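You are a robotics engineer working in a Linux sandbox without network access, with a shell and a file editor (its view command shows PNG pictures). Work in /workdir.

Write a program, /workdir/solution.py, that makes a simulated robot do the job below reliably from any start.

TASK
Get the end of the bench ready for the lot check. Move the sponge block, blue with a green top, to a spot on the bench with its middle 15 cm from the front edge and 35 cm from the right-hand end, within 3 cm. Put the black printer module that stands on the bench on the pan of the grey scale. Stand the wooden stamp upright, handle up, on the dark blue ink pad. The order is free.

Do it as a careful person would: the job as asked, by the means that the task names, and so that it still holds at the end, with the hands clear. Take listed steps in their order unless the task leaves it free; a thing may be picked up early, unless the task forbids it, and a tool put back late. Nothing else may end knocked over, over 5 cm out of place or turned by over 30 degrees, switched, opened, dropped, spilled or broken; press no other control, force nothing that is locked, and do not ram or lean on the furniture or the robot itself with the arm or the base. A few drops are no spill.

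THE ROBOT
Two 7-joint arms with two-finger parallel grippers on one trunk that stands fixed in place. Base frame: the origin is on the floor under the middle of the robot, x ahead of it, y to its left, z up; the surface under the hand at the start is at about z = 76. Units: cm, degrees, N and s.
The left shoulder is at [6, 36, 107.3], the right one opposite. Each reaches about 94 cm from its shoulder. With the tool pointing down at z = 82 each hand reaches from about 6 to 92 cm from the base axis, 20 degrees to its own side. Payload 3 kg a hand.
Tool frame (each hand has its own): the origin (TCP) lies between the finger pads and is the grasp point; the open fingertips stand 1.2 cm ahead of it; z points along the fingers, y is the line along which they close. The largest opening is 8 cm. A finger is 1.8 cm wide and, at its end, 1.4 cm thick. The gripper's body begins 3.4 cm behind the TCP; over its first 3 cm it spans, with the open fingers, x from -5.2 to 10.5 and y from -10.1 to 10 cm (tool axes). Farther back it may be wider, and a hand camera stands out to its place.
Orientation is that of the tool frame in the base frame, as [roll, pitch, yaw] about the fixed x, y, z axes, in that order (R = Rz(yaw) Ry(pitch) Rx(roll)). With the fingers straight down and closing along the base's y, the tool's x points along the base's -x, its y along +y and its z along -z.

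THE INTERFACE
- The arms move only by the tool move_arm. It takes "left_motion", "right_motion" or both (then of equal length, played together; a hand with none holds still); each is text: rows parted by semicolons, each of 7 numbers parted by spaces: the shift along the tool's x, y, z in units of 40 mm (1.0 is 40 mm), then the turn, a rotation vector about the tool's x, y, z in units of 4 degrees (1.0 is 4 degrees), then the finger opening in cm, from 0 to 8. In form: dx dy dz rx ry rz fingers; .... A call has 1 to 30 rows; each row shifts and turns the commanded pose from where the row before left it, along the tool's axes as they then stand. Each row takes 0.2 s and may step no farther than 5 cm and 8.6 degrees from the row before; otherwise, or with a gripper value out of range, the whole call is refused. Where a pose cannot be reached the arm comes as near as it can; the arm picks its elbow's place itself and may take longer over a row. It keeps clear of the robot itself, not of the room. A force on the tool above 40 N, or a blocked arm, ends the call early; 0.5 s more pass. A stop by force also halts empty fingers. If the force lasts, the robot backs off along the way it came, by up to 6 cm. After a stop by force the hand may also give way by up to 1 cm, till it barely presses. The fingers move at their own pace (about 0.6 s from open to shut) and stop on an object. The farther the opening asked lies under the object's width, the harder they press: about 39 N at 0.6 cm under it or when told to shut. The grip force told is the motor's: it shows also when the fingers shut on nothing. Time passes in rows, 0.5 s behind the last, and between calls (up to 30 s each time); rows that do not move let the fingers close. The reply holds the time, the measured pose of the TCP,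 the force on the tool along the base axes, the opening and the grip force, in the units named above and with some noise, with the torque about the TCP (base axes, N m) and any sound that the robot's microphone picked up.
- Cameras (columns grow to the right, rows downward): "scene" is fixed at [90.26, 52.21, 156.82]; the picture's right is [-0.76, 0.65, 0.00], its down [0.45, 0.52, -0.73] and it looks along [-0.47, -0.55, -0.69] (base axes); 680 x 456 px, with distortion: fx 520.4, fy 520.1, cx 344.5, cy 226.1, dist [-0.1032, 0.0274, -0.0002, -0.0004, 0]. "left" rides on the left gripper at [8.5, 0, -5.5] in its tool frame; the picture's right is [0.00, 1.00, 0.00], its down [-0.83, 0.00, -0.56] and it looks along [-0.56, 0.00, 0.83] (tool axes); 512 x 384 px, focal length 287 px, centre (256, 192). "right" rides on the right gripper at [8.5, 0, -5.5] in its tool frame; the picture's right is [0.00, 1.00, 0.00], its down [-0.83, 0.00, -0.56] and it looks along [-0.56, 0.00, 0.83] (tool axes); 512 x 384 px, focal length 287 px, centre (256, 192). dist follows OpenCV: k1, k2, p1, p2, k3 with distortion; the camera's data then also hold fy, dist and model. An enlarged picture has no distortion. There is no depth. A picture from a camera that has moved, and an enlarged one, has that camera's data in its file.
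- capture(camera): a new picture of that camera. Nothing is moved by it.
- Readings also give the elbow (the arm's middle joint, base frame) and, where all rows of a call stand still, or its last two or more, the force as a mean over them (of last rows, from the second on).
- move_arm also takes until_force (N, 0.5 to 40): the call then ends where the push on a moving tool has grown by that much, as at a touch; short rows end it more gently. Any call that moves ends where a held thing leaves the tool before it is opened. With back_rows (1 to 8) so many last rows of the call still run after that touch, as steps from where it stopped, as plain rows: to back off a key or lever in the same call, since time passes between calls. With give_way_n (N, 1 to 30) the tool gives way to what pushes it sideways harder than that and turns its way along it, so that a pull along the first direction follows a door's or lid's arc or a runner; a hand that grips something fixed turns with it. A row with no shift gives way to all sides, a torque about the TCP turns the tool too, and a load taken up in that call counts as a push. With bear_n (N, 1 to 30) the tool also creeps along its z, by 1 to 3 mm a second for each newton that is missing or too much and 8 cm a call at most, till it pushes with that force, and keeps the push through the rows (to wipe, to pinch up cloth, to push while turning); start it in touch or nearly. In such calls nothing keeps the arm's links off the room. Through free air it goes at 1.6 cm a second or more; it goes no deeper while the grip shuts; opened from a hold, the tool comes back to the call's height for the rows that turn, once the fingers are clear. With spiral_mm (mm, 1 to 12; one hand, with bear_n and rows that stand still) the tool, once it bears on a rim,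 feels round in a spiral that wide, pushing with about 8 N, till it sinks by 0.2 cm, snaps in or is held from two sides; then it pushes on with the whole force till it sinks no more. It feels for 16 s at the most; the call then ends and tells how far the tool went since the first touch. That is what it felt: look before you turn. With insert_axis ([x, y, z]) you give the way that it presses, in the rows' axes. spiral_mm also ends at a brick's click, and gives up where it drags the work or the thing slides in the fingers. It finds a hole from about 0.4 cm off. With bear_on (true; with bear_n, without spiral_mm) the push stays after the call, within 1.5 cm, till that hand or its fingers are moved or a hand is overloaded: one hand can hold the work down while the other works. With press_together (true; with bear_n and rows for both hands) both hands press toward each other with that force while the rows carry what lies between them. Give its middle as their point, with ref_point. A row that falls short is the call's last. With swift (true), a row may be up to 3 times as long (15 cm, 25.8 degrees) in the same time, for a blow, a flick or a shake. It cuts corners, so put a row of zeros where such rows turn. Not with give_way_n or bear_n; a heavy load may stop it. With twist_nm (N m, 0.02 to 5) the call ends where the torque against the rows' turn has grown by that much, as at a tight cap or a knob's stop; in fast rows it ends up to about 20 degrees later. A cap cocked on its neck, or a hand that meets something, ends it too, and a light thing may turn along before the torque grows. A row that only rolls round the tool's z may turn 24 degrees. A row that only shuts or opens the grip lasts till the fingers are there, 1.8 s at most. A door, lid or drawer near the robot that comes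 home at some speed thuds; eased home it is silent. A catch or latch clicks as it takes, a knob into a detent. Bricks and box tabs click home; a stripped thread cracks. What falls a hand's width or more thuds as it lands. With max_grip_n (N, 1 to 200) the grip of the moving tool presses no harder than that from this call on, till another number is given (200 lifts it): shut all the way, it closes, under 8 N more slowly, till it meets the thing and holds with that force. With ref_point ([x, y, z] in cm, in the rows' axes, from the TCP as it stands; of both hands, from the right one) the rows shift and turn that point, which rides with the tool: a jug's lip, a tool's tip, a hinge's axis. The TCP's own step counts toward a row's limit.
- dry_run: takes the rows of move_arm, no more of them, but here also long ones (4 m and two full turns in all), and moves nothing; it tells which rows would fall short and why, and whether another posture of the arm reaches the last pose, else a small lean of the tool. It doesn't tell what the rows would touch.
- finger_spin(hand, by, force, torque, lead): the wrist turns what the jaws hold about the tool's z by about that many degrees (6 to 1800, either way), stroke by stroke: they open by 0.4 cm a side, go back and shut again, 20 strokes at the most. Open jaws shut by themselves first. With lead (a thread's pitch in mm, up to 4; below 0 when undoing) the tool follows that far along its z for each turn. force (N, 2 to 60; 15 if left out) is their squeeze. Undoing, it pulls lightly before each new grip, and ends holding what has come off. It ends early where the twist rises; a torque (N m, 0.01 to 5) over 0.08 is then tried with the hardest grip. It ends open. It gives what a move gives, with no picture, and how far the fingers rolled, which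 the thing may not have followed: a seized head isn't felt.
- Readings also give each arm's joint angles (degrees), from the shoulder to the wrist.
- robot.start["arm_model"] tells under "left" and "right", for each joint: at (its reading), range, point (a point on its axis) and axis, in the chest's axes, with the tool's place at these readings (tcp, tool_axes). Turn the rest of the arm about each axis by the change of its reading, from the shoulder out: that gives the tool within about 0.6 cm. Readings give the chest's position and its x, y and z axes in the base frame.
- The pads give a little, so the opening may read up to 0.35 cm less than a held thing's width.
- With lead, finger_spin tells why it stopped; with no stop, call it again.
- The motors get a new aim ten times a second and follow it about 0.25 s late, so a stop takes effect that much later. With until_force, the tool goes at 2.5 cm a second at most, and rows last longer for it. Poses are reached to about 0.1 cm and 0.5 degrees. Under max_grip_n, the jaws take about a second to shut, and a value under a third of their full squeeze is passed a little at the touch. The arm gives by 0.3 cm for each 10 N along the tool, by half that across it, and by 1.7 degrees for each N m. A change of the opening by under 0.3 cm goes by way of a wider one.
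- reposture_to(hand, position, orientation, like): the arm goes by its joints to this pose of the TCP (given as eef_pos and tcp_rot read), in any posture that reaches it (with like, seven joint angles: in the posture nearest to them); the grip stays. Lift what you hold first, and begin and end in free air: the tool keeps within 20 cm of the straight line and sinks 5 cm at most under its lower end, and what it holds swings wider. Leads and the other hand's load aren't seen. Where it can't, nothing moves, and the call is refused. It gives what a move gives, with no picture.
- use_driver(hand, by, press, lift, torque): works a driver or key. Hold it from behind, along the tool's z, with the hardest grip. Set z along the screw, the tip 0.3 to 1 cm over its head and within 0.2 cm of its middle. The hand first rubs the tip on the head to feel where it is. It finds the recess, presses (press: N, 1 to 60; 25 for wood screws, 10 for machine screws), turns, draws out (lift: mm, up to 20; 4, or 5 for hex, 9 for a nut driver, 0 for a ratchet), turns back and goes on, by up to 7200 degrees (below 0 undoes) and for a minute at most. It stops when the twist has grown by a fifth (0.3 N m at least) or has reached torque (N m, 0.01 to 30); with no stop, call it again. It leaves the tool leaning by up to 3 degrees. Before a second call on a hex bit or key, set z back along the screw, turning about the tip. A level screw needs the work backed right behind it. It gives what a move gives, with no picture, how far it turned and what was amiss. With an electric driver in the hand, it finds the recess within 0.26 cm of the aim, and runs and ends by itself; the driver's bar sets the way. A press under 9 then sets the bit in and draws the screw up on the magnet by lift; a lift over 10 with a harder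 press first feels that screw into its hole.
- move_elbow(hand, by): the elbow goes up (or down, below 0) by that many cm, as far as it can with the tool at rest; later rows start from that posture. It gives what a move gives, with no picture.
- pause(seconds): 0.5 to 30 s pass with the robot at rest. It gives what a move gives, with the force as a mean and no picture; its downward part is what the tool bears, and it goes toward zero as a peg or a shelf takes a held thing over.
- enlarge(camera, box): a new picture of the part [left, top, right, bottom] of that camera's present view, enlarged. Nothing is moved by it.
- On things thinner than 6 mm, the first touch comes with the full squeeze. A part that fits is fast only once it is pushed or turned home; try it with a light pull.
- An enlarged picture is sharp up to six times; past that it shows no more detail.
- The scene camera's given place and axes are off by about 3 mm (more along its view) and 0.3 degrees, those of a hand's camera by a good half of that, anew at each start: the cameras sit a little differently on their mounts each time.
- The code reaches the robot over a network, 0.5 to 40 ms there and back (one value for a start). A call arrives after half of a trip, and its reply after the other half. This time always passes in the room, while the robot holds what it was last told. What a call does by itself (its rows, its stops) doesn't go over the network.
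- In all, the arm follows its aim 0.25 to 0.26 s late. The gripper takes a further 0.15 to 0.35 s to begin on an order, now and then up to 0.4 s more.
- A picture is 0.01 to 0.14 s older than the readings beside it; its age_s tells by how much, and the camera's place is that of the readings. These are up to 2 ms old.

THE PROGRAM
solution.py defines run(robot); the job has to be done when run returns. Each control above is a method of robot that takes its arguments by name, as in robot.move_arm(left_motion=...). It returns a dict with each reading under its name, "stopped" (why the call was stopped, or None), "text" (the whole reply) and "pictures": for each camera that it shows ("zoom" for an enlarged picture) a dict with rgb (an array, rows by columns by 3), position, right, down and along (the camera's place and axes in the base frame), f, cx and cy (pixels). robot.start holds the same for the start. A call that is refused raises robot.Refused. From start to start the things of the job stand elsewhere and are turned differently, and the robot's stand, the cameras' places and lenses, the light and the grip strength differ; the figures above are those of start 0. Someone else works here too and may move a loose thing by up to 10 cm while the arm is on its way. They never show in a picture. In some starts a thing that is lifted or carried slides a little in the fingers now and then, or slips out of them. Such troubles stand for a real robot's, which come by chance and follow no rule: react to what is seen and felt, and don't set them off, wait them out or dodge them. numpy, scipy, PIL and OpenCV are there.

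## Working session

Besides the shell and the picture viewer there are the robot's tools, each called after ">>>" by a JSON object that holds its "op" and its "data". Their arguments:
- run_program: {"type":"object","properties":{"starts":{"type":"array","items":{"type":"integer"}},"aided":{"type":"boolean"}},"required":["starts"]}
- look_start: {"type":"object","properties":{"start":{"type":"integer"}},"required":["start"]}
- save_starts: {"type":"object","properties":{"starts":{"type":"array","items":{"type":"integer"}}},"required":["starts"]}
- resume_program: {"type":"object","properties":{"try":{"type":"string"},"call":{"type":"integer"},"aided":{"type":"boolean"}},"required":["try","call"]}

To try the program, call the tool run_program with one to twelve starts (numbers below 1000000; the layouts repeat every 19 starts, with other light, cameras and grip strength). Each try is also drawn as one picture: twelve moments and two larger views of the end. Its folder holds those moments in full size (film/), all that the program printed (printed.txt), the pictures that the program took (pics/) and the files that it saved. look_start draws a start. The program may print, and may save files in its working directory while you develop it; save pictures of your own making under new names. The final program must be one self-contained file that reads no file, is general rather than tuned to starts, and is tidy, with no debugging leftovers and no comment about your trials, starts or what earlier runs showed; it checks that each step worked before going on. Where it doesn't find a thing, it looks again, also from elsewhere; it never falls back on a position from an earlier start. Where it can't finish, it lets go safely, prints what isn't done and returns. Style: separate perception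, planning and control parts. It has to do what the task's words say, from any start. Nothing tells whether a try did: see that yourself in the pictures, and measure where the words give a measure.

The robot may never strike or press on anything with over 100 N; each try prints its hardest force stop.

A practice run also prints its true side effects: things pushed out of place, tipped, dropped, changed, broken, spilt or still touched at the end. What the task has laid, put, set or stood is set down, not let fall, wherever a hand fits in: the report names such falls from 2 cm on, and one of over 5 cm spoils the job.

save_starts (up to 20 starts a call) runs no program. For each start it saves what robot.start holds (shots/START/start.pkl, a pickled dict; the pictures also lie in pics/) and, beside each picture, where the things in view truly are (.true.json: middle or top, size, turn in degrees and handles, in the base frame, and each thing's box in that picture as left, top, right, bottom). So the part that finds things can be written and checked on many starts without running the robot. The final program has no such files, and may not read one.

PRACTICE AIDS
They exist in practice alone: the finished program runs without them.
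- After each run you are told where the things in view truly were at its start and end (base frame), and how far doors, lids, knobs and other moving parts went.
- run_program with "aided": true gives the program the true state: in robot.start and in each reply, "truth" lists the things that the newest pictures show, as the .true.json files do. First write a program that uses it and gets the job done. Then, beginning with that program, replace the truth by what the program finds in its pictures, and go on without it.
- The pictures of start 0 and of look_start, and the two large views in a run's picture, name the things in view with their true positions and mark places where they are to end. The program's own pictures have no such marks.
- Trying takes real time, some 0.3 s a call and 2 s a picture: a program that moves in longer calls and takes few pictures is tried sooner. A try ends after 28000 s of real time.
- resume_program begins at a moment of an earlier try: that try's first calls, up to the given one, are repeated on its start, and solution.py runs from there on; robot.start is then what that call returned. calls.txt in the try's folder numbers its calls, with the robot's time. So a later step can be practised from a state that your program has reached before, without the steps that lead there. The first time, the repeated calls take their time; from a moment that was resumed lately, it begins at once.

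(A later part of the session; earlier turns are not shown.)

>>> {"op": "run_program", "data": {"starts": [16,8,5,11], "aided": true}}

```text
start 16: the program ran to its end; ended at 271 s after 98 calls; force stops 0; side effects: none; picture: runs/028_start16/film.png
truly, at the start (base frame, cm): sponge middle [63.7, 24.4, 77.6]; packing end top [55.0, 20.0, 76.0], turned -90.0 degrees; tested printer module middle [45.1, -5.8, 77.6], turned -173.0 degrees; kitchen scale pan top [58.8, -25.0, 77.8], turned -90.0 degrees; rubber stamp middle [82.1, 11.5, 79.9], turned -12.0 degrees; ink pad middle [60.3, -8.9, 76.6], turned -95.0 degrees; spray bottle trigger middle [83.3, 25.4, 98.5], turned to -0.0 degrees (shut 0.0, open 20.0); kitchen scale middle [57.0, -25.0, 76.9], turned -90.0 degrees; spray bottle middle [82.0, 22.0, 89.5], turned -110.0 degrees; lot card middle [63.0, 8.0, 76.0], turned -86.0 degrees; anti-static brush middle [67.9, 42.3, 77.0], turned -10.0 degrees
truly, at the end (base frame, cm): sponge middle [63.7, 24.4, 77.6]; packing end top [55.0, 20.0, 76.0], turned -90.0 degrees; tested printer module middle [58.7, -24.8, 79.4], turned -45.0 degrees; kitchen scale pan top [58.8, -25.0, 77.8], turned -90.0 degrees; rubber stamp middle [82.1, 11.5, 79.9], turned -12.0 degrees; ink pad middle [60.3, -8.9, 76.6], turned -95.0 degrees; reject bin middle [53.5, 61.0, 78.7], turned -90.0 degrees
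truly, parts that move: spray bottle trigger turns from 0 (shut) to 20 (open) degrees: -0 at the start, -0 to -0 on the way, -0 at the end; kitchen scale tare button slides from 0 (shut) to 2 (open) mm: -0 at the start, -0 to -0 on the way, -0 at the end
[13 t=33] survey module:0.1/0-0 sponge:0.1/0-0 stamp:0.2/0-0 pad:0.0/0-0 scale:0.0/0-0 bottle:0.7/0-0 todo ['module']
SABOTAGE module 5 [42. 16.] 177
  [15] sight module:0.3/0-0
  [17] sight module:0.7/0-0
  [19] grip right 5.74 tilt 30
  [24] touch True -0.15 5.74
  [27] sight module:0.0/90-90
  [34] REPOSTURE
  [49] views 4 True
[49 t=141] survey module:0.0/90-90 sponge:0.1/0-0 stamp:0.2/0-0 pad:0.1/0-0 scale:0.0/0-0 bottle:0.6/0-0 todo ['module']
  [51] sight module:0.7/90-90
  [53] sight module:0.7/90-90
  [55] grip right 5.73 tilt 30
  [59] touch True -0.54 5.73
  [62] sight module:0.3/0-0
[72 t=211] survey module:0.3/0-0 sponge:0.1/0-0 stamp:0.2/0-0 pad:0.1/0-0 scale:0.0/0-0 bottle:0.7/0-0 todo ['module']
  [75] sight module:0.2/0-0
  [77] sight module:0.3/0-0
  [79] grip right 5.76 tilt 0
  [85] touch True -0.04 5.76
  [88] sight module:0.1/0-0
[98 t=271] survey module:0.1/0-0 sponge:0.1/0-0 stamp:0.2/0-0 pad:0.1/0-0 scale:0.1/0-0 bottle:0.7/0-0 todo []
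joints [-85.0, -56.0, 32.0, 146.0, 26.0, 86.0, -38.0] [-20.0, -47.0, -15.0, 147.0, -12.0, 80.0, 2.0]
The bench is ready for the lot check.

start 8: the program ran to its end; ended at 265 s after 96 calls; force stops 0; side effects: none; picture: runs/028_start8/film.png
truly, at the start (base frame, cm): sponge middle [55.5, 33.8, 77.6]; packing end top [55.0, 20.0, 76.0], turned -90.0 degrees; tested printer module middle [58.7, 22.3, 77.6], turned -77.0 degrees; kitchen scale pan top [58.8, -25.0, 77.8], turned -90.0 degrees; rubber stamp middle [80.6, -1.6, 79.9], turned -134.0 degrees; ink pad middle [47.3, -7.3, 76.6], turned 126.0 degrees; lot card middle [63.0, 8.0, 76.0], turned -86.0 degrees; spray bottle middle [82.0, 22.0, 89.5], turned -110.0 degrees; kitchen scale middle [57.0, -25.0, 76.9], turned -90.0 degrees; anti-static brush middle [67.8, 42.3, 77.0], turned -10.0 degrees; kitchen scale tare button middle [48.4, -30.5, 77.9], slid to -0.0 (shut 0.0, open 0.2); reject bin middle [53.5, 61.0, 78.7], turned -90.0 degrees
truly, at the end (base frame, cm): sponge middle [55.5, 33.8, 77.6]; packing end top [55.0, 20.0, 76.0], turned -90.0 degrees; tested printer module middle [58.7, -25.1, 79.4], turned 149.0 degrees; kitchen scale pan top [58.8, -25.0, 77.8], turned -90.0 degrees; rubber stamp middle [80.6, -1.6, 79.9], turned -134.0 degrees; ink pad middle [47.3, -7.3, 76.6], turned 126.0 degrees; reject bin middle [53.5, 61.0, 78.7], turned -90.0 degrees
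truly, parts that move: kitchen scale tare button slides from 0 (shut) to 2 (open) mm: -0 at the start, -0 to -0 on the way, -0 at the end; spray bottle trigger turns from 0 (shut) to 20 (open) degrees: -0 at the start, -0 to -0 on the way, -0 at the end
[13 t=35] survey module:0.6/0-0 sponge:0.6/0-0 stamp:0.4/0-0 pad:0.4/0-0 scale:0.2/0-0 bottle:0.9/0-0 todo ['module']
SABOTAGE module 5 [54. 12.] 160
  [16] sight module:0.4/0-0
  [18] sight module:0.5/0-0
  [20] grip right 5.74 tilt 30
  [24] touch True -0.15 5.74
  [27] sight module:0.3/90-91
  [47] views 4 True
[47 t=130] survey module:0.3/90-91 sponge:0.6/0-0 stamp:0.4/0-0 pad:0.4/0-0 scale:0.3/0-0 bottle:1.0/0-0 todo ['module']
  [49] sight module:0.6/90-91
  [51] sight module:0.6/90-91
  [53] grip right 5.75 tilt 30
  [58] touch True -0.38 5.75
  [61] sight module:0.2/0-0
[72 t=208] survey module:0.2/0-0 sponge:0.6/0-0 stamp:0.4/0-0 pad:0.4/0-0 scale:0.3/0-0 bottle:1.0/0-0 todo ['module']
  [74] sight module:0.3/0-0
  [76] sight module:0.3/0-0
  [78] grip right 5.74 tilt 0
  [83] touch True -0.01 5.74
  [86] sight module:0.2/0-0
[96 t=265] survey module:0.2/0-0 sponge:0.6/0-0 stamp:0.4/0-0 pad:0.4/0-0 scale:0.3/0-0 bottle:1.0/0-0 todo []
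joints [-16.0, -48.0, -18.0, 147.0, -14.0, 80.0, 4.0] [-23.0, -47.0, -13.0, 147.0, -10.0, 80.0, -0.0]
The bench is ready for the lot check.

start 5: the program ran to its end; ended at 285 s after 109 calls; force stops 0; side effects: none; picture: runs/028_start5/film.png
truly, at the start (base frame, cm): sponge middle [57.7, 8.5, 77.6]; packing end top [65.0, 20.0, 76.0], turned -90.0 degrees; tested printer module middle [37.6, 5.9, 77.6], turned 20.0 degrees; kitchen scale pan top [68.8, -25.0, 77.8], turned -90.0 degrees; rubber stamp middle [86.1, 2.1, 79.9], turned -109.0 degrees; ink pad middle [68.0, -7.3, 76.6], turned -19.0 degrees; kitchen scale tare button middle [58.4, -30.5, 77.9], slid to -0.0 (shut 0.0, open 0.2); kitchen scale middle [67.0, -25.0, 76.9], turned -90.0 degrees; lot card middle [73.0, 8.0, 76.0], turned -86.0 degrees; spray bottle trigger middle [93.3, 25.4, 98.5], turned to -0.0 degrees (shut 0.0, open 20.0)
truly, at the end (base frame, cm): sponge middle [57.7, 8.5, 77.6]; packing end top [65.0, 20.0, 76.0], turned -90.0 degrees; tested printer module middle [69.0, -25.1, 79.4], turned -30.0 degrees; kitchen scale pan top [68.8, -25.0, 77.8], turned -90.0 degrees; rubber stamp middle [86.1, 2.1, 79.9], turned -109.0 degrees; ink pad middle [68.0, -7.3, 76.6], turned -19.0 degrees
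truly, parts that move: kitchen scale tare button slides from 0 (shut) to 2 (open) mm: -0 at the start, -0 to -0 on the way, -0 at the end; spray bottle trigger turns from 0 (shut) to 20 (open) degrees: -0 at the start, -0 to -0 on the way, -0 at the end
[13 t=35] survey module:0.3/0-0 sponge:0.2/0-0 stamp:0.2/0-0 pad:0.2/0-0 scale:0.1/0-0 bottle:[91.6, 21.4, 91.0]/0 todo ['module']
SABOTAGE module 5 [ 42. -12.] -73
  [16] sight module:0.2/0-0
  [18] sight module:0.1/0-0
  [20] grip right 5.73 tilt 30
  [26] touch True 0.20 5.73
  [29] sight module:0.2/90-90
  [35] REPOSTURE
[40 t=113] survey module:0.2/90-90 sponge:0.2/0-0 stamp:0.2/0-0 pad:0.2/0-0 scale:0.1/0-0 bottle:[91.7, 21.4, 91.0]/0 todo ['module']
  [42] sight module:0.3/90-90
  [44] sight module:0.4/90-90
  [46] grip right 5.74 tilt 30
  [50] touch True -0.06 5.67
  [53] sight module:0.0/0-0
[63 t=176] survey module:0.0/0-0 sponge:0.2/0-0 stamp:0.2/0-0 pad:0.2/0-0 scale:0.2/0-0 bottle:[91.7, 21.4, 91.0]/0 todo ['module']
  [66] sight module:0.0/0-0
  [68] sight module:0.0/0-0
  [70] grip right 5.71 tilt 0
  [72 t=201] stopped in row 12 (right hand): the held thing left the tool; the commanded pose is now th
  [75] sight module:0.1/0-0
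The module needs another look: stopped in row 12 (right hand): the held thing left the tool; the commanded pose is now the measured one
[85 t=231] survey module:0.1/0-0 sponge:0.2/0-0 stamp:0.2/0-0 pad:0.1/0-0 scale:0.1/0-0 bottle:[91.6, 21.4, 91.0]/0 todo ['module']
  [87] sight module:0.1/0-0
  [89] sight module:0.1/0-0
  [91] grip right 5.73 tilt 0
  [96] touch True -0.01 5.73
  [99] sight module:0.0/0-0
[109 t=285] survey module:0.0/0-0 sponge:0.2/0-0 stamp:0.2/0-0 pad:0.2/0-0 scale:0.1/0-0 bottle:[91.7, 21.4, 91.0]/0 todo []
joints [42.0, -83.0, -44.0, 142.0, -47.0, 111.0, 45.0] [-13.0, -49.0, -20.0, 147.0, -15.0, 81.0, 6.0]
The bench is ready for the lot check.

start 11: the program ran to its end; ended at 164 s after 62 calls; force stops 0; side effects: none; picture: runs/028_start11/film.png
truly, at the start (base frame, cm): sponge middle [50.5, 38.8, 77.6]; packing end top [55.0, 20.0, 76.0], turned -90.0 degrees; tested printer module middle [48.9, 15.8, 77.6], turned -72.0 degrees; kitchen scale pan top [58.8, -25.0, 77.8], turned -90.0 degrees; rubber stamp middle [77.3, -9.3, 79.9], turned -175.0 degrees; ink pad middle [47.7, -3.1, 76.6], turned 73.0 degrees; kitchen scale middle [57.0, -25.0, 76.9], turned -90.0 degrees; kitchen scale tare button middle [48.4, -30.5, 77.9], slid to -0.0 (shut 0.0, open 0.2); spray bottle middle [82.0, 22.0, 89.5], turned -110.0 degrees; anti-static brush middle [67.9, 42.3, 77.0], turned -10.0 degrees; lot card middle [63.0, 8.0, 76.0], turned -86.0 degrees; reject bin middle [53.5, 61.0, 78.7], turned -90.0 degrees
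truly, at the end (base frame, cm): sponge middle [50.5, 38.8, 77.6]; packing end top [55.0, 20.0, 76.0], turned -90.0 degrees; tested printer module middle [58.5, -24.6, 79.4], turned -166.0 degrees; kitchen scale pan top [58.8, -25.0, 77.8], turned -90.0 degrees; rubber stamp middle [77.3, -9.3, 79.9], turned -175.0 degrees; ink pad middle [47.7, -3.1, 76.6], turned 73.0 degrees; reject bin middle [53.5, 61.0, 78.7], turned -90.0 degrees
truly, parts that move: kitchen scale tare button slides from 0 (shut) to 2 (open) mm: -0 at the start, -0 to -0 on the way, -0 at the end; spray bottle trigger turns from 0 (shut) to 20 (open) degrees: -0 at the start, -0 to -0 on the way, -0 at the end
[13 t=33] survey module:0.2/0-0 sponge:0.2/0-0 stamp:0.1/0-0 pad:0.1/0-0 scale:0.2/0-0 bottle:0.4/0-0 todo ['module']
SABOTAGE module 3 [62. 16.] -39
  [15] sight module:0.1/0-0
  [17] sight module:0.3/0-0
  [19] grip left 7.08 tilt 30
  [24] touch True -0.22 7.08
  [27] sight module:0.3/25-25
  [33] REPOSTURE
[38 t=103] survey module:0.3/25-25 sponge:0.2/0-0 stamp:0.1/0-0 pad:0.1/0-0 scale:0.1/0-0 bottle:0.4/0-0 todo ['module']
  [40] sight module:0.2/25-25
  [42] sight module:0.2/25-25
  [44] grip left 7.06 tilt 15
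  [49] touch True 0.13 7.06
  [52] sight module:0.2/0-0
[62 t=164] survey module:0.2/0-0 sponge:0.2/0-0 stamp:0.1/0-0 pad:0.1/0-0 scale:0.2/0-0 bottle:0.5/0-0 todo []
joints [-20.0, -47.0, -15.0, 147.0, -11.0, 80.0, 2.0] [-16.0, -48.0, -18.0, 147.0, -13.0, 80.0, 4.0]
The bench is ready for the lot check.
```

```bash
cd /workdir; cat src/[0-9]_*.py > solution.py; python -c "import solution"; awk 'length>120{print FILENAME": "FNR}' solution.py; cp -r src src_bak3
```

```text
(no output)
```

>>> {"op": "run_program", "data": {"starts": [118,119,120,121,122,123,124,125,126,127,128,129]}}

```text
start 118: the program ran to its end; ended at 255 s after 106 calls; force stops 0; side effects: none; picture: runs/029_start118/film.png
truly, at the start (base frame, cm): sponge middle [60.5, 20.3, 77.6]; packing end top [55.0, 10.0, 76.0], turned -90.0 degrees; tested printer module middle [42.9, 21.0, 77.6], turned 136.0 degrees; kitchen scale pan top [58.8, -35.0, 77.8], turned -90.0 degrees; rubber stamp middle [79.6, 1.1, 79.9], turned -20.0 degrees; ink pad middle [67.7, -20.0, 76.6], turned 175.0 degrees; spray bottle trigger middle [83.3, 15.4, 98.5], turned to -0.0 degrees (shut 0.0, open 20.0); kitchen scale middle [57.0, -35.0, 76.9], turned -90.0 degrees; kitchen scale tare button middle [48.4, -40.5, 77.9], slid to -0.0 (shut 0.0, open 0.2); anti-static brush middle [67.9, 32.3, 77.0], turned -10.0 degrees; spray bottle middle [82.0, 12.0, 89.5], turned -110.0 degrees; lot card middle [63.0, -2.0, 76.0], turned -86.0 degrees; reject bin middle [53.5, 51.0, 78.7], turned -90.0 degrees; emergency stop button middle [73.5, 52.0, 83.8], slid to 0.0 (shut 0.0, open 0.7)
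truly, at the end (base frame, cm): sponge middle [32.6, -14.8, 77.6]; packing end top [55.0, 10.0, 76.0], turned -90.0 degrees; tested printer module middle [58.6, -34.8, 79.4], turned 75.0 degrees; kitchen scale pan top [58.8, -35.0, 77.8], turned -90.0 degrees; rubber stamp middle [67.8, -20.2, 81.1], turned -5.0 degrees; ink pad middle [67.7, -20.0, 76.6], turned 175.0 degrees; kitchen scale tare button middle [48.4, -40.5, 77.9], slid to -0.0 (shut 0.0, open 0.2); reject bin middle [53.5, 51.0, 78.7], turned -90.0 degrees
truly, parts that move: spray bottle trigger turns from 0 (shut) to 20 (open) degrees: -0 at the start, -0 to -0 on the way, -0 at the end; kitchen scale tare button slides from 0 (shut) to 2 (open) mm: -0 at the start, -0 to -0 on the way, -0 at the end; emergency stop button slides from 0 (shut) to 7 (open) mm: 0 at the start, 0 to 0 on the way, 0 at the end; lamp switch turns from -11 (shut) to 11 (open) degrees: 11 at the start, 11 to 11 on the way, 11 at the end; belt speed dial turns from -70 (shut) to 70 (open) degrees: 0 at the start, 0 to 0 on the way, 0 at the end
The module needs another look: stopped in row 8 (right hand): the held thing left the tool; the commanded pose is now the measured one
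The bench is ready for the lot check.

start 119: the program ran to its end; ended at 210 s after 84 calls; force stops 0; side effects: none; picture: runs/029_start119/film.png
truly, at the start (base frame, cm): sponge middle [57.7, 8.5, 77.6]; packing end top [65.0, 20.0, 76.0], turned -90.0 degrees; tested printer module middle [37.6, 5.9, 77.6], turned 20.0 degrees; kitchen scale pan top [68.8, -25.0, 77.8], turned -90.0 degrees; rubber stamp middle [86.1, 2.1, 79.9], turned -109.0 degrees; ink pad middle [68.0, -7.3, 76.6], turned -19.0 degrees; kitchen scale tare button middle [58.4, -30.5, 77.9], slid to -0.0 (shut 0.0, open 0.2); kitchen scale middle [67.0, -25.0, 76.9], turned -90.0 degrees; spray bottle trigger middle [93.3, 25.4, 98.5], turned to -0.0 degrees (shut 0.0, open 20.0); anti-static brush middle [77.9, 42.3, 77.0], turned -10.0 degrees; lot card middle [73.0, 8.0, 76.0], turned -86.0 degrees; spray bottle middle [92.0, 22.0, 89.5], turned -110.0 degrees; reject bin middle [63.5, 61.0, 78.7], turned -90.0 degrees
truly, at the end (base frame, cm): sponge middle [43.0, -5.3, 77.6]; packing end top [65.0, 20.0, 76.0], turned -90.0 degrees; tested printer module middle [69.0, -24.9, 79.4], turned -30.0 degrees; kitchen scale pan top [68.8, -25.0, 77.8], turned -90.0 degrees; rubber stamp middle [68.1, -7.4, 81.1], turned 164.0 degrees; ink pad middle [68.0, -7.3, 76.6], turned -19.0 degrees
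truly, parts that move: kitchen scale tare button slides from 0 (shut) to 2 (open) mm: -0 at the start, -0 to -0 on the way, -0 at the end; spray bottle trigger turns from 0 (shut) to 20 (open) degrees: -0 at the start, -0 to -0 on the way, -0 at the end
The bench is ready for the lot check.

start 120: the program ran to its end; ended at 212 s after 86 calls; force stops 0; side effects: none; picture: runs/029_start120/film.png
truly, at the start (base frame, cm): sponge middle [71.6, 26.4, 77.6]; packing end top [70.0, 25.0, 76.0], turned -90.0 degrees; tested printer module middle [45.0, 18.6, 77.6], turned -162.0 degrees; kitchen scale pan top [73.8, -20.0, 77.8], turned -90.0 degrees; rubber stamp middle [87.3, -5.1, 79.9], turned -120.0 degrees; ink pad middle [61.7, -1.1, 76.6], turned -79.0 degrees; kitchen scale tare button middle [63.4, -25.5, 77.9], slid to -0.0 (shut 0.0, open 0.2); lot card middle [78.0, 13.0, 76.0], turned -86.0 degrees; kitchen scale middle [72.0, -20.0, 76.9], turned -90.0 degrees; spray bottle trigger middle [98.3, 30.4, 98.5], turned to -0.0 degrees (shut 0.0, open 20.0); spray bottle middle [97.0, 27.0, 89.5], turned -110.0 degrees; anti-static brush middle [82.9, 47.3, 77.0], turned -10.0 degrees
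truly, at the end (base frame, cm): sponge middle [48.1, -0.7, 77.6]; packing end top [70.0, 25.0, 76.0], turned -90.0 degrees; tested printer module middle [74.0, -20.5, 79.4], turned 150.0 degrees; kitchen scale pan top [73.8, -20.0, 77.8], turned -90.0 degrees; rubber stamp middle [61.7, -1.1, 81.1], turned -74.0 degrees; ink pad middle [61.7, -1.1, 76.6], turned -79.0 degrees
truly, parts that move: kitchen scale tare button slides from 0 (shut) to 2 (open) mm: -0 at the start, -0 to -0 on the way, -0 at the end; spray bottle trigger turns from 0 (shut) to 20 (open) degrees: -0 at the start, -0 to -0 on the way, -0 at the end
The bench is ready for the lot check.

start 121: the program ran to its end; ended at 215 s after 86 calls; force stops 0; side effects: none; picture: runs/029_start121/film.png
truly, at the start (base frame, cm): sponge middle [64.2, 32.1, 77.6]; packing end top [55.0, 20.0, 76.0], turned -90.0 degrees; tested printer module middle [36.2, 24.8, 77.6], turned -80.0 degrees; kitchen scale pan top [58.8, -25.0, 77.8], turned -90.0 degrees; rubber stamp middle [84.0, -8.2, 79.9], turned 91.0 degrees; ink pad middle [74.5, -1.7, 76.6], turned -177.0 degrees; kitchen scale middle [57.0, -25.0, 76.9], turned -90.0 degrees; kitchen scale tare button middle [48.4, -30.5, 77.9], slid to -0.0 (shut 0.0, open 0.2); spray bottle middle [82.0, 22.0, 89.5], turned -110.0 degrees; anti-static brush middle [67.9, 42.3, 77.0], turned -10.0 degrees; lot card middle [63.0, 8.0, 76.0], turned -86.0 degrees; emergency stop button middle [73.5, 62.0, 83.8], slid to 0.0 (shut 0.0, open 0.7); reject bin middle [53.5, 61.0, 78.7], turned -90.0 degrees; lamp switch middle [73.4, 66.2, 82.4], turned to 11.0 degrees (shut -11.0, open 11.0)
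truly, at the end (base frame, cm): sponge middle [33.1, -5.4, 77.6]; packing end top [55.0, 20.0, 76.0], turned -90.0 degrees; tested printer module middle [58.7, -24.8, 79.4], turned -134.0 degrees; kitchen scale pan top [58.8, -25.0, 77.8], turned -90.0 degrees; rubber stamp middle [74.2, -1.7, 81.1], turned 176.0 degrees; ink pad middle [74.5, -1.7, 76.6], turned -177.0 degrees; reject bin middle [53.5, 61.0, 78.7], turned -90.0 degrees
truly, parts that move: kitchen scale tare button slides from 0 (shut) to 2 (open) mm: -0 at the start, -0 to -0 on the way, -0 at the end; emergency stop button slides from 0 (shut) to 7 (open) mm: 0 at the start, 0 to 0 on the way, 0 at the end; lamp switch turns from -11 (shut) to 11 (open) degrees: 11 at the start, 11 to 11 on the way, 11 at the end; spray bottle trigger turns from 0 (shut) to 20 (open) degrees: -0 at the start, -0 to -0 on the way, -0 at the end; belt speed dial turns from -70 (shut) to 70 (open) degrees: 0 at the start, 0 to 0 on the way, 0 at the end; board belt switch turns from -11 (shut) to 11 (open) degrees: -11 at the start, -11 to -11 on the way, -11 at the end
The bench is ready for the lot check.

start 122: the program ran to its end; ended at 209 s after 86 calls; force stops 0; side effects: none; picture: runs/029_start122/film.png
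truly, at the start (base frame, cm): sponge middle [55.5, 33.8, 77.6]; packing end top [55.0, 20.0, 76.0], turned -90.0 degrees; tested printer module middle [58.7, 22.3, 77.6], turned -77.0 degrees; kitchen scale pan top [58.8, -25.0, 77.8], turned -90.0 degrees; rubber stamp middle [80.6, -1.6, 79.9], turned -134.0 degrees; ink pad middle [47.3, -7.3, 76.6], turned 126.0 degrees; kitchen scale middle [57.0, -25.0, 76.9], turned -90.0 degrees; spray bottle trigger middle [83.3, 25.4, 98.5], turned to -0.0 degrees (shut 0.0, open 20.0); kitchen scale tare button middle [48.4, -30.5, 77.9], slid to -0.0 (shut 0.0, open 0.2); spray bottle middle [82.0, 22.0, 89.5], turned -110.0 degrees; lot card middle [63.0, 8.0, 76.0], turned -86.0 degrees; anti-static brush middle [67.9, 42.3, 77.0], turned -10.0 degrees
truly, at the end (base frame, cm): sponge middle [32.8, -4.9, 77.6]; packing end top [55.0, 20.0, 76.0], turned -90.0 degrees; tested printer module middle [58.8, -25.0, 79.4], turned -105.0 degrees; kitchen scale pan top [58.8, -25.0, 77.8], turned -90.0 degrees; rubber stamp middle [47.3, -7.4, 81.1], turned -51.0 degrees; ink pad middle [47.3, -7.3, 76.6], turned 126.0 degrees; reject bin middle [53.5, 61.0, 78.7], turned -90.0 degrees
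truly, parts that move: spray bottle trigger turns from 0 (shut) to 20 (open) degrees: -0 at the start, -0 to -0 on the way, -0 at the end; kitchen scale tare button slides from 0 (shut) to 2 (open) mm: -0 at the start, -0 to -0 on the way, -0 at the end
The bench is ready for the lot check.

start 123: the program ran to its end; ended at 323 s after 125 calls; force stops 0; side effects: none; picture: runs/029_start123/film.png
truly, at the start (base frame, cm): sponge middle [60.0, 45.4, 77.6]; packing end top [60.0, 25.0, 76.0], turned -90.0 degrees; tested printer module middle [43.9, 25.8, 77.6], turned 11.0 degrees; kitchen scale pan top [63.8, -20.0, 77.8], turned -90.0 degrees; rubber stamp middle [71.0, 1.7, 79.9], turned -89.0 degrees; ink pad middle [48.9, 14.2, 76.6], turned 55.0 degrees; kitchen scale tare button middle [53.4, -25.5, 77.9], slid to -0.0 (shut 0.0, open 0.2); kitchen scale middle [62.0, -20.0, 76.9], turned -90.0 degrees; reject bin middle [58.5, 66.0, 78.7], turned -90.0 degrees; lot card middle [68.0, 13.0, 76.0], turned -86.0 degrees; passed bin middle [58.5, 86.0, 78.7], turned -90.0 degrees
truly, at the end (base frame, cm): sponge middle [37.9, -0.4, 77.6]; packing end top [60.0, 25.0, 76.0], turned -90.0 degrees; tested printer module middle [37.8, 10.1, 77.8], turned 2.0 degrees; kitchen scale pan top [63.8, -20.0, 77.8], turned -90.0 degrees; rubber stamp middle [48.8, 14.0, 81.1], turned -130.0 degrees; ink pad middle [48.9, 14.2, 76.6], turned 55.0 degrees
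truly, parts that move: kitchen scale tare button slides from 0 (shut) to 2 (open) mm: -0 at the start, -0 to -0 on the way, -0 at the end; spray bottle trigger turns from 0 (shut) to 20 (open) degrees: -0 at the start, -0 to -0 on the way, -0 at the end
The module needs another look: stopped in row 16 (right hand): the held thing left the tool; the commanded pose is now the measured one
The module needs another look: stopped in row 10 (right hand): the held thing left the tool; the commanded pose is now the measured one
Not done: the printer module does not stand on the pan of the scale

start 124: the program ran to its end; ended at 212 s after 85 calls; force stops 0; side effects: none; picture: runs/029_start124/film.png
truly, at the start (base frame, cm): sponge middle [48.9, 25.0, 77.6]; packing end top [65.0, 25.0, 76.0], turned -90.0 degrees; tested printer module middle [38.8, 12.2, 77.6], turned 164.0 degrees; kitchen scale pan top [68.8, -20.0, 77.8], turned -90.0 degrees; rubber stamp middle [82.0, -4.1, 79.9], turned 64.0 degrees; ink pad middle [68.0, 0.7, 76.6], turned 5.0 degrees; kitchen scale tare button middle [58.4, -25.5, 77.9], slid to -0.0 (shut 0.0, open 0.2); kitchen scale middle [67.0, -20.0, 76.9], turned -90.0 degrees; lot card middle [73.0, 13.0, 76.0], turned -86.0 degrees
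truly, at the end (base frame, cm): sponge middle [42.7, 0.0, 77.6]; packing end top [65.0, 25.0, 76.0], turned -90.0 degrees; tested printer module middle [68.5, -19.9, 79.4], turned 120.0 degrees; kitchen scale pan top [68.8, -20.0, 77.8], turned -90.0 degrees; rubber stamp middle [67.8, 0.7, 81.1], turned 9.0 degrees; ink pad middle [68.0, 0.7, 76.6], turned 5.0 degrees
truly, parts that move: kitchen scale tare button slides from 0 (shut) to 2 (open) mm: -0 at the start, -0 to -0 on the way, -0 at the end; spray bottle trigger turns from 0 (shut) to 20 (open) degrees: -0 at the start, -0 to -0 on the way, -0 at the end
The bench is ready for the lot check.

start 125: the program ran to its end; ended at 469 s after 198 calls; force stops 0; side effects: none; picture: runs/029_start125/film.png
truly, at the start (base frame, cm): sponge middle [50.5, 38.8, 77.6]; packing end top [55.0, 20.0, 76.0], turned -90.0 degrees; tested printer module middle [48.9, 15.8, 77.6], turned -72.0 degrees; kitchen scale pan top [58.8, -25.0, 77.8], turned -90.0 degrees; rubber stamp middle [77.3, -9.3, 79.9], turned -175.0 degrees; ink pad middle [47.7, -3.1, 76.6], turned 73.0 degrees; kitchen scale middle [57.0, -25.0, 76.9], turned -90.0 degrees; spray bottle trigger middle [83.3, 25.4, 98.5], turned to -0.0 degrees (shut 0.0, open 20.0); kitchen scale tare button middle [48.4, -30.5, 77.9], slid to -0.0 (shut 0.0, open 0.2); anti-static brush middle [67.8, 42.3, 77.0], turned -10.0 degrees; spray bottle middle [82.0, 22.0, 89.5], turned -110.0 degrees; lot card middle [63.0, 8.0, 76.0], turned -86.0 degrees; reject bin middle [53.5, 61.0, 78.7], turned -90.0 degrees; emergency stop button middle [73.5, 62.0, 83.8], slid to 0.0 (shut 0.0, open 0.7)
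truly, at the end (base frame, cm): sponge middle [32.4, -5.1, 77.6]; packing end top [55.0, 20.0, 76.0], turned -90.0 degrees; tested printer module middle [65.7, -19.4, 79.4], turned -165.0 degrees; kitchen scale pan top [58.8, -25.0, 77.8], turned -90.0 degrees; rubber stamp middle [47.6, -3.1, 81.1], turned -105.0 degrees; ink pad middle [47.7, -3.1, 76.6], turned 73.0 degrees; reject bin middle [53.5, 61.0, 78.7], turned -90.0 degrees
truly, parts that move: spray bottle trigger turns from 0 (shut) to 20 (open) degrees: -0 at the start, -0 to -0 on the way, -0 at the end; kitchen scale tare button slides from 0 (shut) to 2 (open) mm: -0 at the start, -0 to -0 on the way, -0 at the end; emergency stop button slides from 0 (shut) to 7 (open) mm: 0 at the start, 0 to 0 on the way, 0 at the end; lamp switch turns from -11 (shut) to 11 (open) degrees: 11 at the start, 11 to 11 on the way, 11 at the end
The module needs another look: stopped in row 24 (right hand): the held thing left the tool; the commanded pose is now the measured one
The module needs another look: it does not lie as it was seen
The module needs another look: it does not lie as it was seen
The module needs another look: it does not lie as it was seen
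The module needs another look: it does not lie as it was seen
The module needs another look: it does not lie as it was seen
The module needs another look: it does not lie as it was seen
The module needs another look: it does not lie as it was seen
Not done: the printer module does not stand on the pan of the scale

start 126: the program ran to its end; ended at 217 s after 87 calls; force stops 0; side effects: none; picture: runs/029_start126/film.png
truly, at the start (base frame, cm): sponge middle [58.4, 33.8, 77.6]; packing end top [65.0, 20.0, 76.0], turned -90.0 degrees; tested printer module middle [47.8, 22.1, 77.6], turned 49.0 degrees; kitchen scale pan top [68.8, -25.0, 77.8], turned -90.0 degrees; rubber stamp middle [91.1, 9.5, 79.9], turned -169.0 degrees; ink pad middle [59.8, -1.5, 76.6], turned 96.0 degrees; kitchen scale tare button middle [58.4, -30.5, 77.9], slid to -0.0 (shut 0.0, open 0.2); kitchen scale middle [67.0, -25.0, 76.9], turned -90.0 degrees; anti-static brush middle [77.8, 42.3, 77.0], turned -10.0 degrees; reject bin middle [63.5, 61.0, 78.7], turned -90.0 degrees; lot card middle [73.0, 8.0, 76.0], turned -86.0 degrees; spray bottle trigger middle [93.3, 25.4, 98.5], turned to -0.0 degrees (shut 0.0, open 20.0); emergency stop button middle [83.5, 62.0, 83.8], slid to 0.0 (shut 0.0, open 0.7); spray bottle middle [92.0, 22.0, 89.5], turned -110.0 degrees
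truly, at the end (base frame, cm): sponge middle [43.1, -5.2, 77.6]; packing end top [65.0, 20.0, 76.0], turned -90.0 degrees; tested printer module middle [68.7, -25.0, 79.4], turned 0.0 degrees; kitchen scale pan top [68.8, -25.0, 77.8], turned -90.0 degrees; rubber stamp middle [59.8, -1.5, 81.1], turned -117.0 degrees; ink pad middle [59.8, -1.5, 76.6], turned 95.0 degrees
truly, parts that move: kitchen scale tare button slides from 0 (shut) to 2 (open) mm: -0 at the start, -0 to -0 on the way, -0 at the end; spray bottle trigger turns from 0 (shut) to 20 (open) degrees: -0 at the start, -0 to -0 on the way, -0 at the end; emergency stop button slides from 0 (shut) to 7 (open) mm: 0 at the start, 0 to 0 on the way, 0 at the end; lamp switch turns from -11 (shut) to 11 (open) degrees: 11 at the start, 11 to 11 on the way, 11 at the end; belt speed dial turns from -70 (shut) to 70 (open) degrees: 0 at the start, 0 to 0 on the way, 0 at the end
The bench is ready for the lot check.

start 127: the program ran to its end; ended at 220 s after 86 calls; force stops 0; side effects: none; picture: runs/029_start127/film.png
truly, at the start (base frame, cm): sponge middle [49.6, 22.5, 77.6]; packing end top [60.0, 20.0, 76.0], turned -90.0 degrees; tested printer module middle [46.1, 34.2, 77.6], turned 67.0 degrees; kitchen scale pan top [63.8, -25.0, 77.8], turned -90.0 degrees; rubber stamp middle [83.0, -9.8, 79.9], turned 71.0 degrees; ink pad middle [61.8, -3.9, 76.6], turned 136.0 degrees; kitchen scale tare button middle [53.4, -30.5, 77.9], slid to -0.0 (shut 0.0, open 0.2); kitchen scale middle [62.0, -25.0, 76.9], turned -90.0 degrees; spray bottle trigger middle [88.3, 25.4, 98.5], turned to -0.0 degrees (shut 0.0, open 20.0); spray bottle middle [87.0, 22.0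, 89.5], turned -110.0 degrees; lot card middle [68.0, 8.0, 76.0], turned -86.0 degrees; anti-static brush middle [72.9, 42.3, 77.0], turned -10.0 degrees
truly, at the end (base frame, cm): sponge middle [37.8, -5.1, 77.6]; packing end top [60.0, 20.0, 76.0], turned -90.0 degrees; tested printer module middle [63.8, -24.2, 79.4], turned 76.0 degrees; kitchen scale pan top [63.8, -25.0, 77.8], turned -90.0 degrees; rubber stamp middle [61.9, -3.8, 81.1], turned 140.0 degrees; ink pad middle [61.8, -3.9, 76.6], turned 136.0 degrees
truly, parts that move: kitchen scale tare button slides from 0 (shut) to 2 (open) mm: -0 at the start, -0 to -0 on the way, -0 at the end; spray bottle trigger turns from 0 (shut) to 20 (open) degrees: -0 at the start, -0 to -0 on the way, -0 at the end; emergency stop button slides from 0 (shut) to 7 (open) mm: 0 at the start, 0 to 0 on the way, 0 at the end; lamp switch turns from -11 (shut) to 11 (open) degrees: 11 at the start, 11 to 11 on the way, 11 at the end; top tool cabinet drawer slides from 0 (shut) to 313 (open) mm: 0 at the start, 0 to 0 on the way, 0 at the end; belt speed dial turns from -70 (shut) to 70 (open) degrees: 0 at the start, 0 to 0 on the way, 0 at the end
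The bench is ready for the lot check.

start 128: the program ran to its end; ended at 218 s after 86 calls; force stops 0; side effects: none; picture: runs/029_start128/film.png
truly, at the start (base frame, cm): sponge middle [67.0, 24.2, 77.6]; packing end top [65.0, 20.0, 76.0], turned -90.0 degrees; tested printer module middle [54.6, 23.6, 77.6], turned 103.0 degrees; kitchen scale pan top [68.8, -25.0, 77.8], turned -90.0 degrees; rubber stamp middle [85.2, 1.3, 79.9], turned -159.0 degrees; ink pad middle [58.4, -8.5, 76.6], turned 51.0 degrees; kitchen scale middle [67.0, -25.0, 76.9], turned -90.0 degrees; kitchen scale tare button middle [58.4, -30.5, 77.9], slid to -0.0 (shut 0.0, open 0.2); lot card middle [73.0, 8.0, 76.0], turned -86.0 degrees; anti-static brush middle [77.9, 42.3, 77.0], turned -10.0 degrees; spray bottle middle [92.0, 22.0, 89.5], turned -110.0 degrees; reject bin middle [63.5, 61.0, 78.7], turned -90.0 degrees
truly, at the end (base frame, cm): sponge middle [43.0, -5.1, 77.6]; packing end top [65.0, 20.0, 76.0], turned -90.0 degrees; tested printer module middle [68.9, -25.0, 79.4], turned 60.0 degrees; kitchen scale pan top [68.8, -25.0, 77.8], turned -90.0 degrees; rubber stamp middle [58.3, -8.7, 81.1], turned -124.0 degrees; ink pad middle [58.4, -8.5, 76.6], turned 51.0 degrees
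truly, parts that move: kitchen scale tare button slides from 0 (shut) to 2 (open) mm: -0 at the start, -0 to -0 on the way, -0 at the end; spray bottle trigger turns from 0 (shut) to 20 (open) degrees: -0 at the start, -0 to -0 on the way, -0 at the end; emergency stop button slides from 0 (shut) to 7 (open) mm: 0 at the start, 0 to 0 on the way, 0 at the end
The bench is ready for the lot check.

start 129: the program ran to its end; ended at 213 s after 86 calls; force stops 0; side effects: none; picture: runs/029_start129/film.png
truly, at the start (base frame, cm): sponge middle [73.7, 28.2, 77.6]; packing end top [65.0, 25.0, 76.0], turned -90.0 degrees; tested printer module middle [37.6, 15.7, 77.6], turned -168.0 degrees; kitchen scale pan top [68.8, -20.0, 77.8], turned -90.0 degrees; rubber stamp middle [73.0, -5.4, 79.9], turned 34.0 degrees; ink pad middle [58.1, 2.8, 76.6], turned 29.0 degrees; kitchen scale tare button middle [58.4, -25.5, 77.9], slid to -0.0 (shut 0.0, open 0.2); kitchen scale middle [67.0, -20.0, 76.9], turned -90.0 degrees; lot card middle [73.0, 13.0, 76.0], turned -86.0 degrees; anti-static brush middle [77.9, 47.3, 77.0], turned -10.0 degrees; spray bottle middle [92.0, 27.0, 89.5], turned -110.0 degrees
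truly, at the end (base frame, cm): sponge middle [43.1, -0.8, 77.6]; packing end top [65.0, 25.0, 76.0], turned -90.0 degrees; tested printer module middle [68.9, -20.5, 79.4], turned 135.0 degrees; kitchen scale pan top [68.8, -20.0, 77.8], turned -90.0 degrees; rubber stamp middle [58.1, 2.5, 81.1], turned 36.0 degrees; ink pad middle [58.1, 2.8, 76.6], turned 29.0 degrees
truly, parts that move: kitchen scale tare button slides from 0 (shut) to 2 (open) mm: -0 at the start, -0 to -0 on the way, -0 at the end; spray bottle trigger turns from 0 (shut) to 20 (open) degrees: -0 at the start, -0 to -0 on the way, -0 at the end
The bench is ready for the lot check.
```

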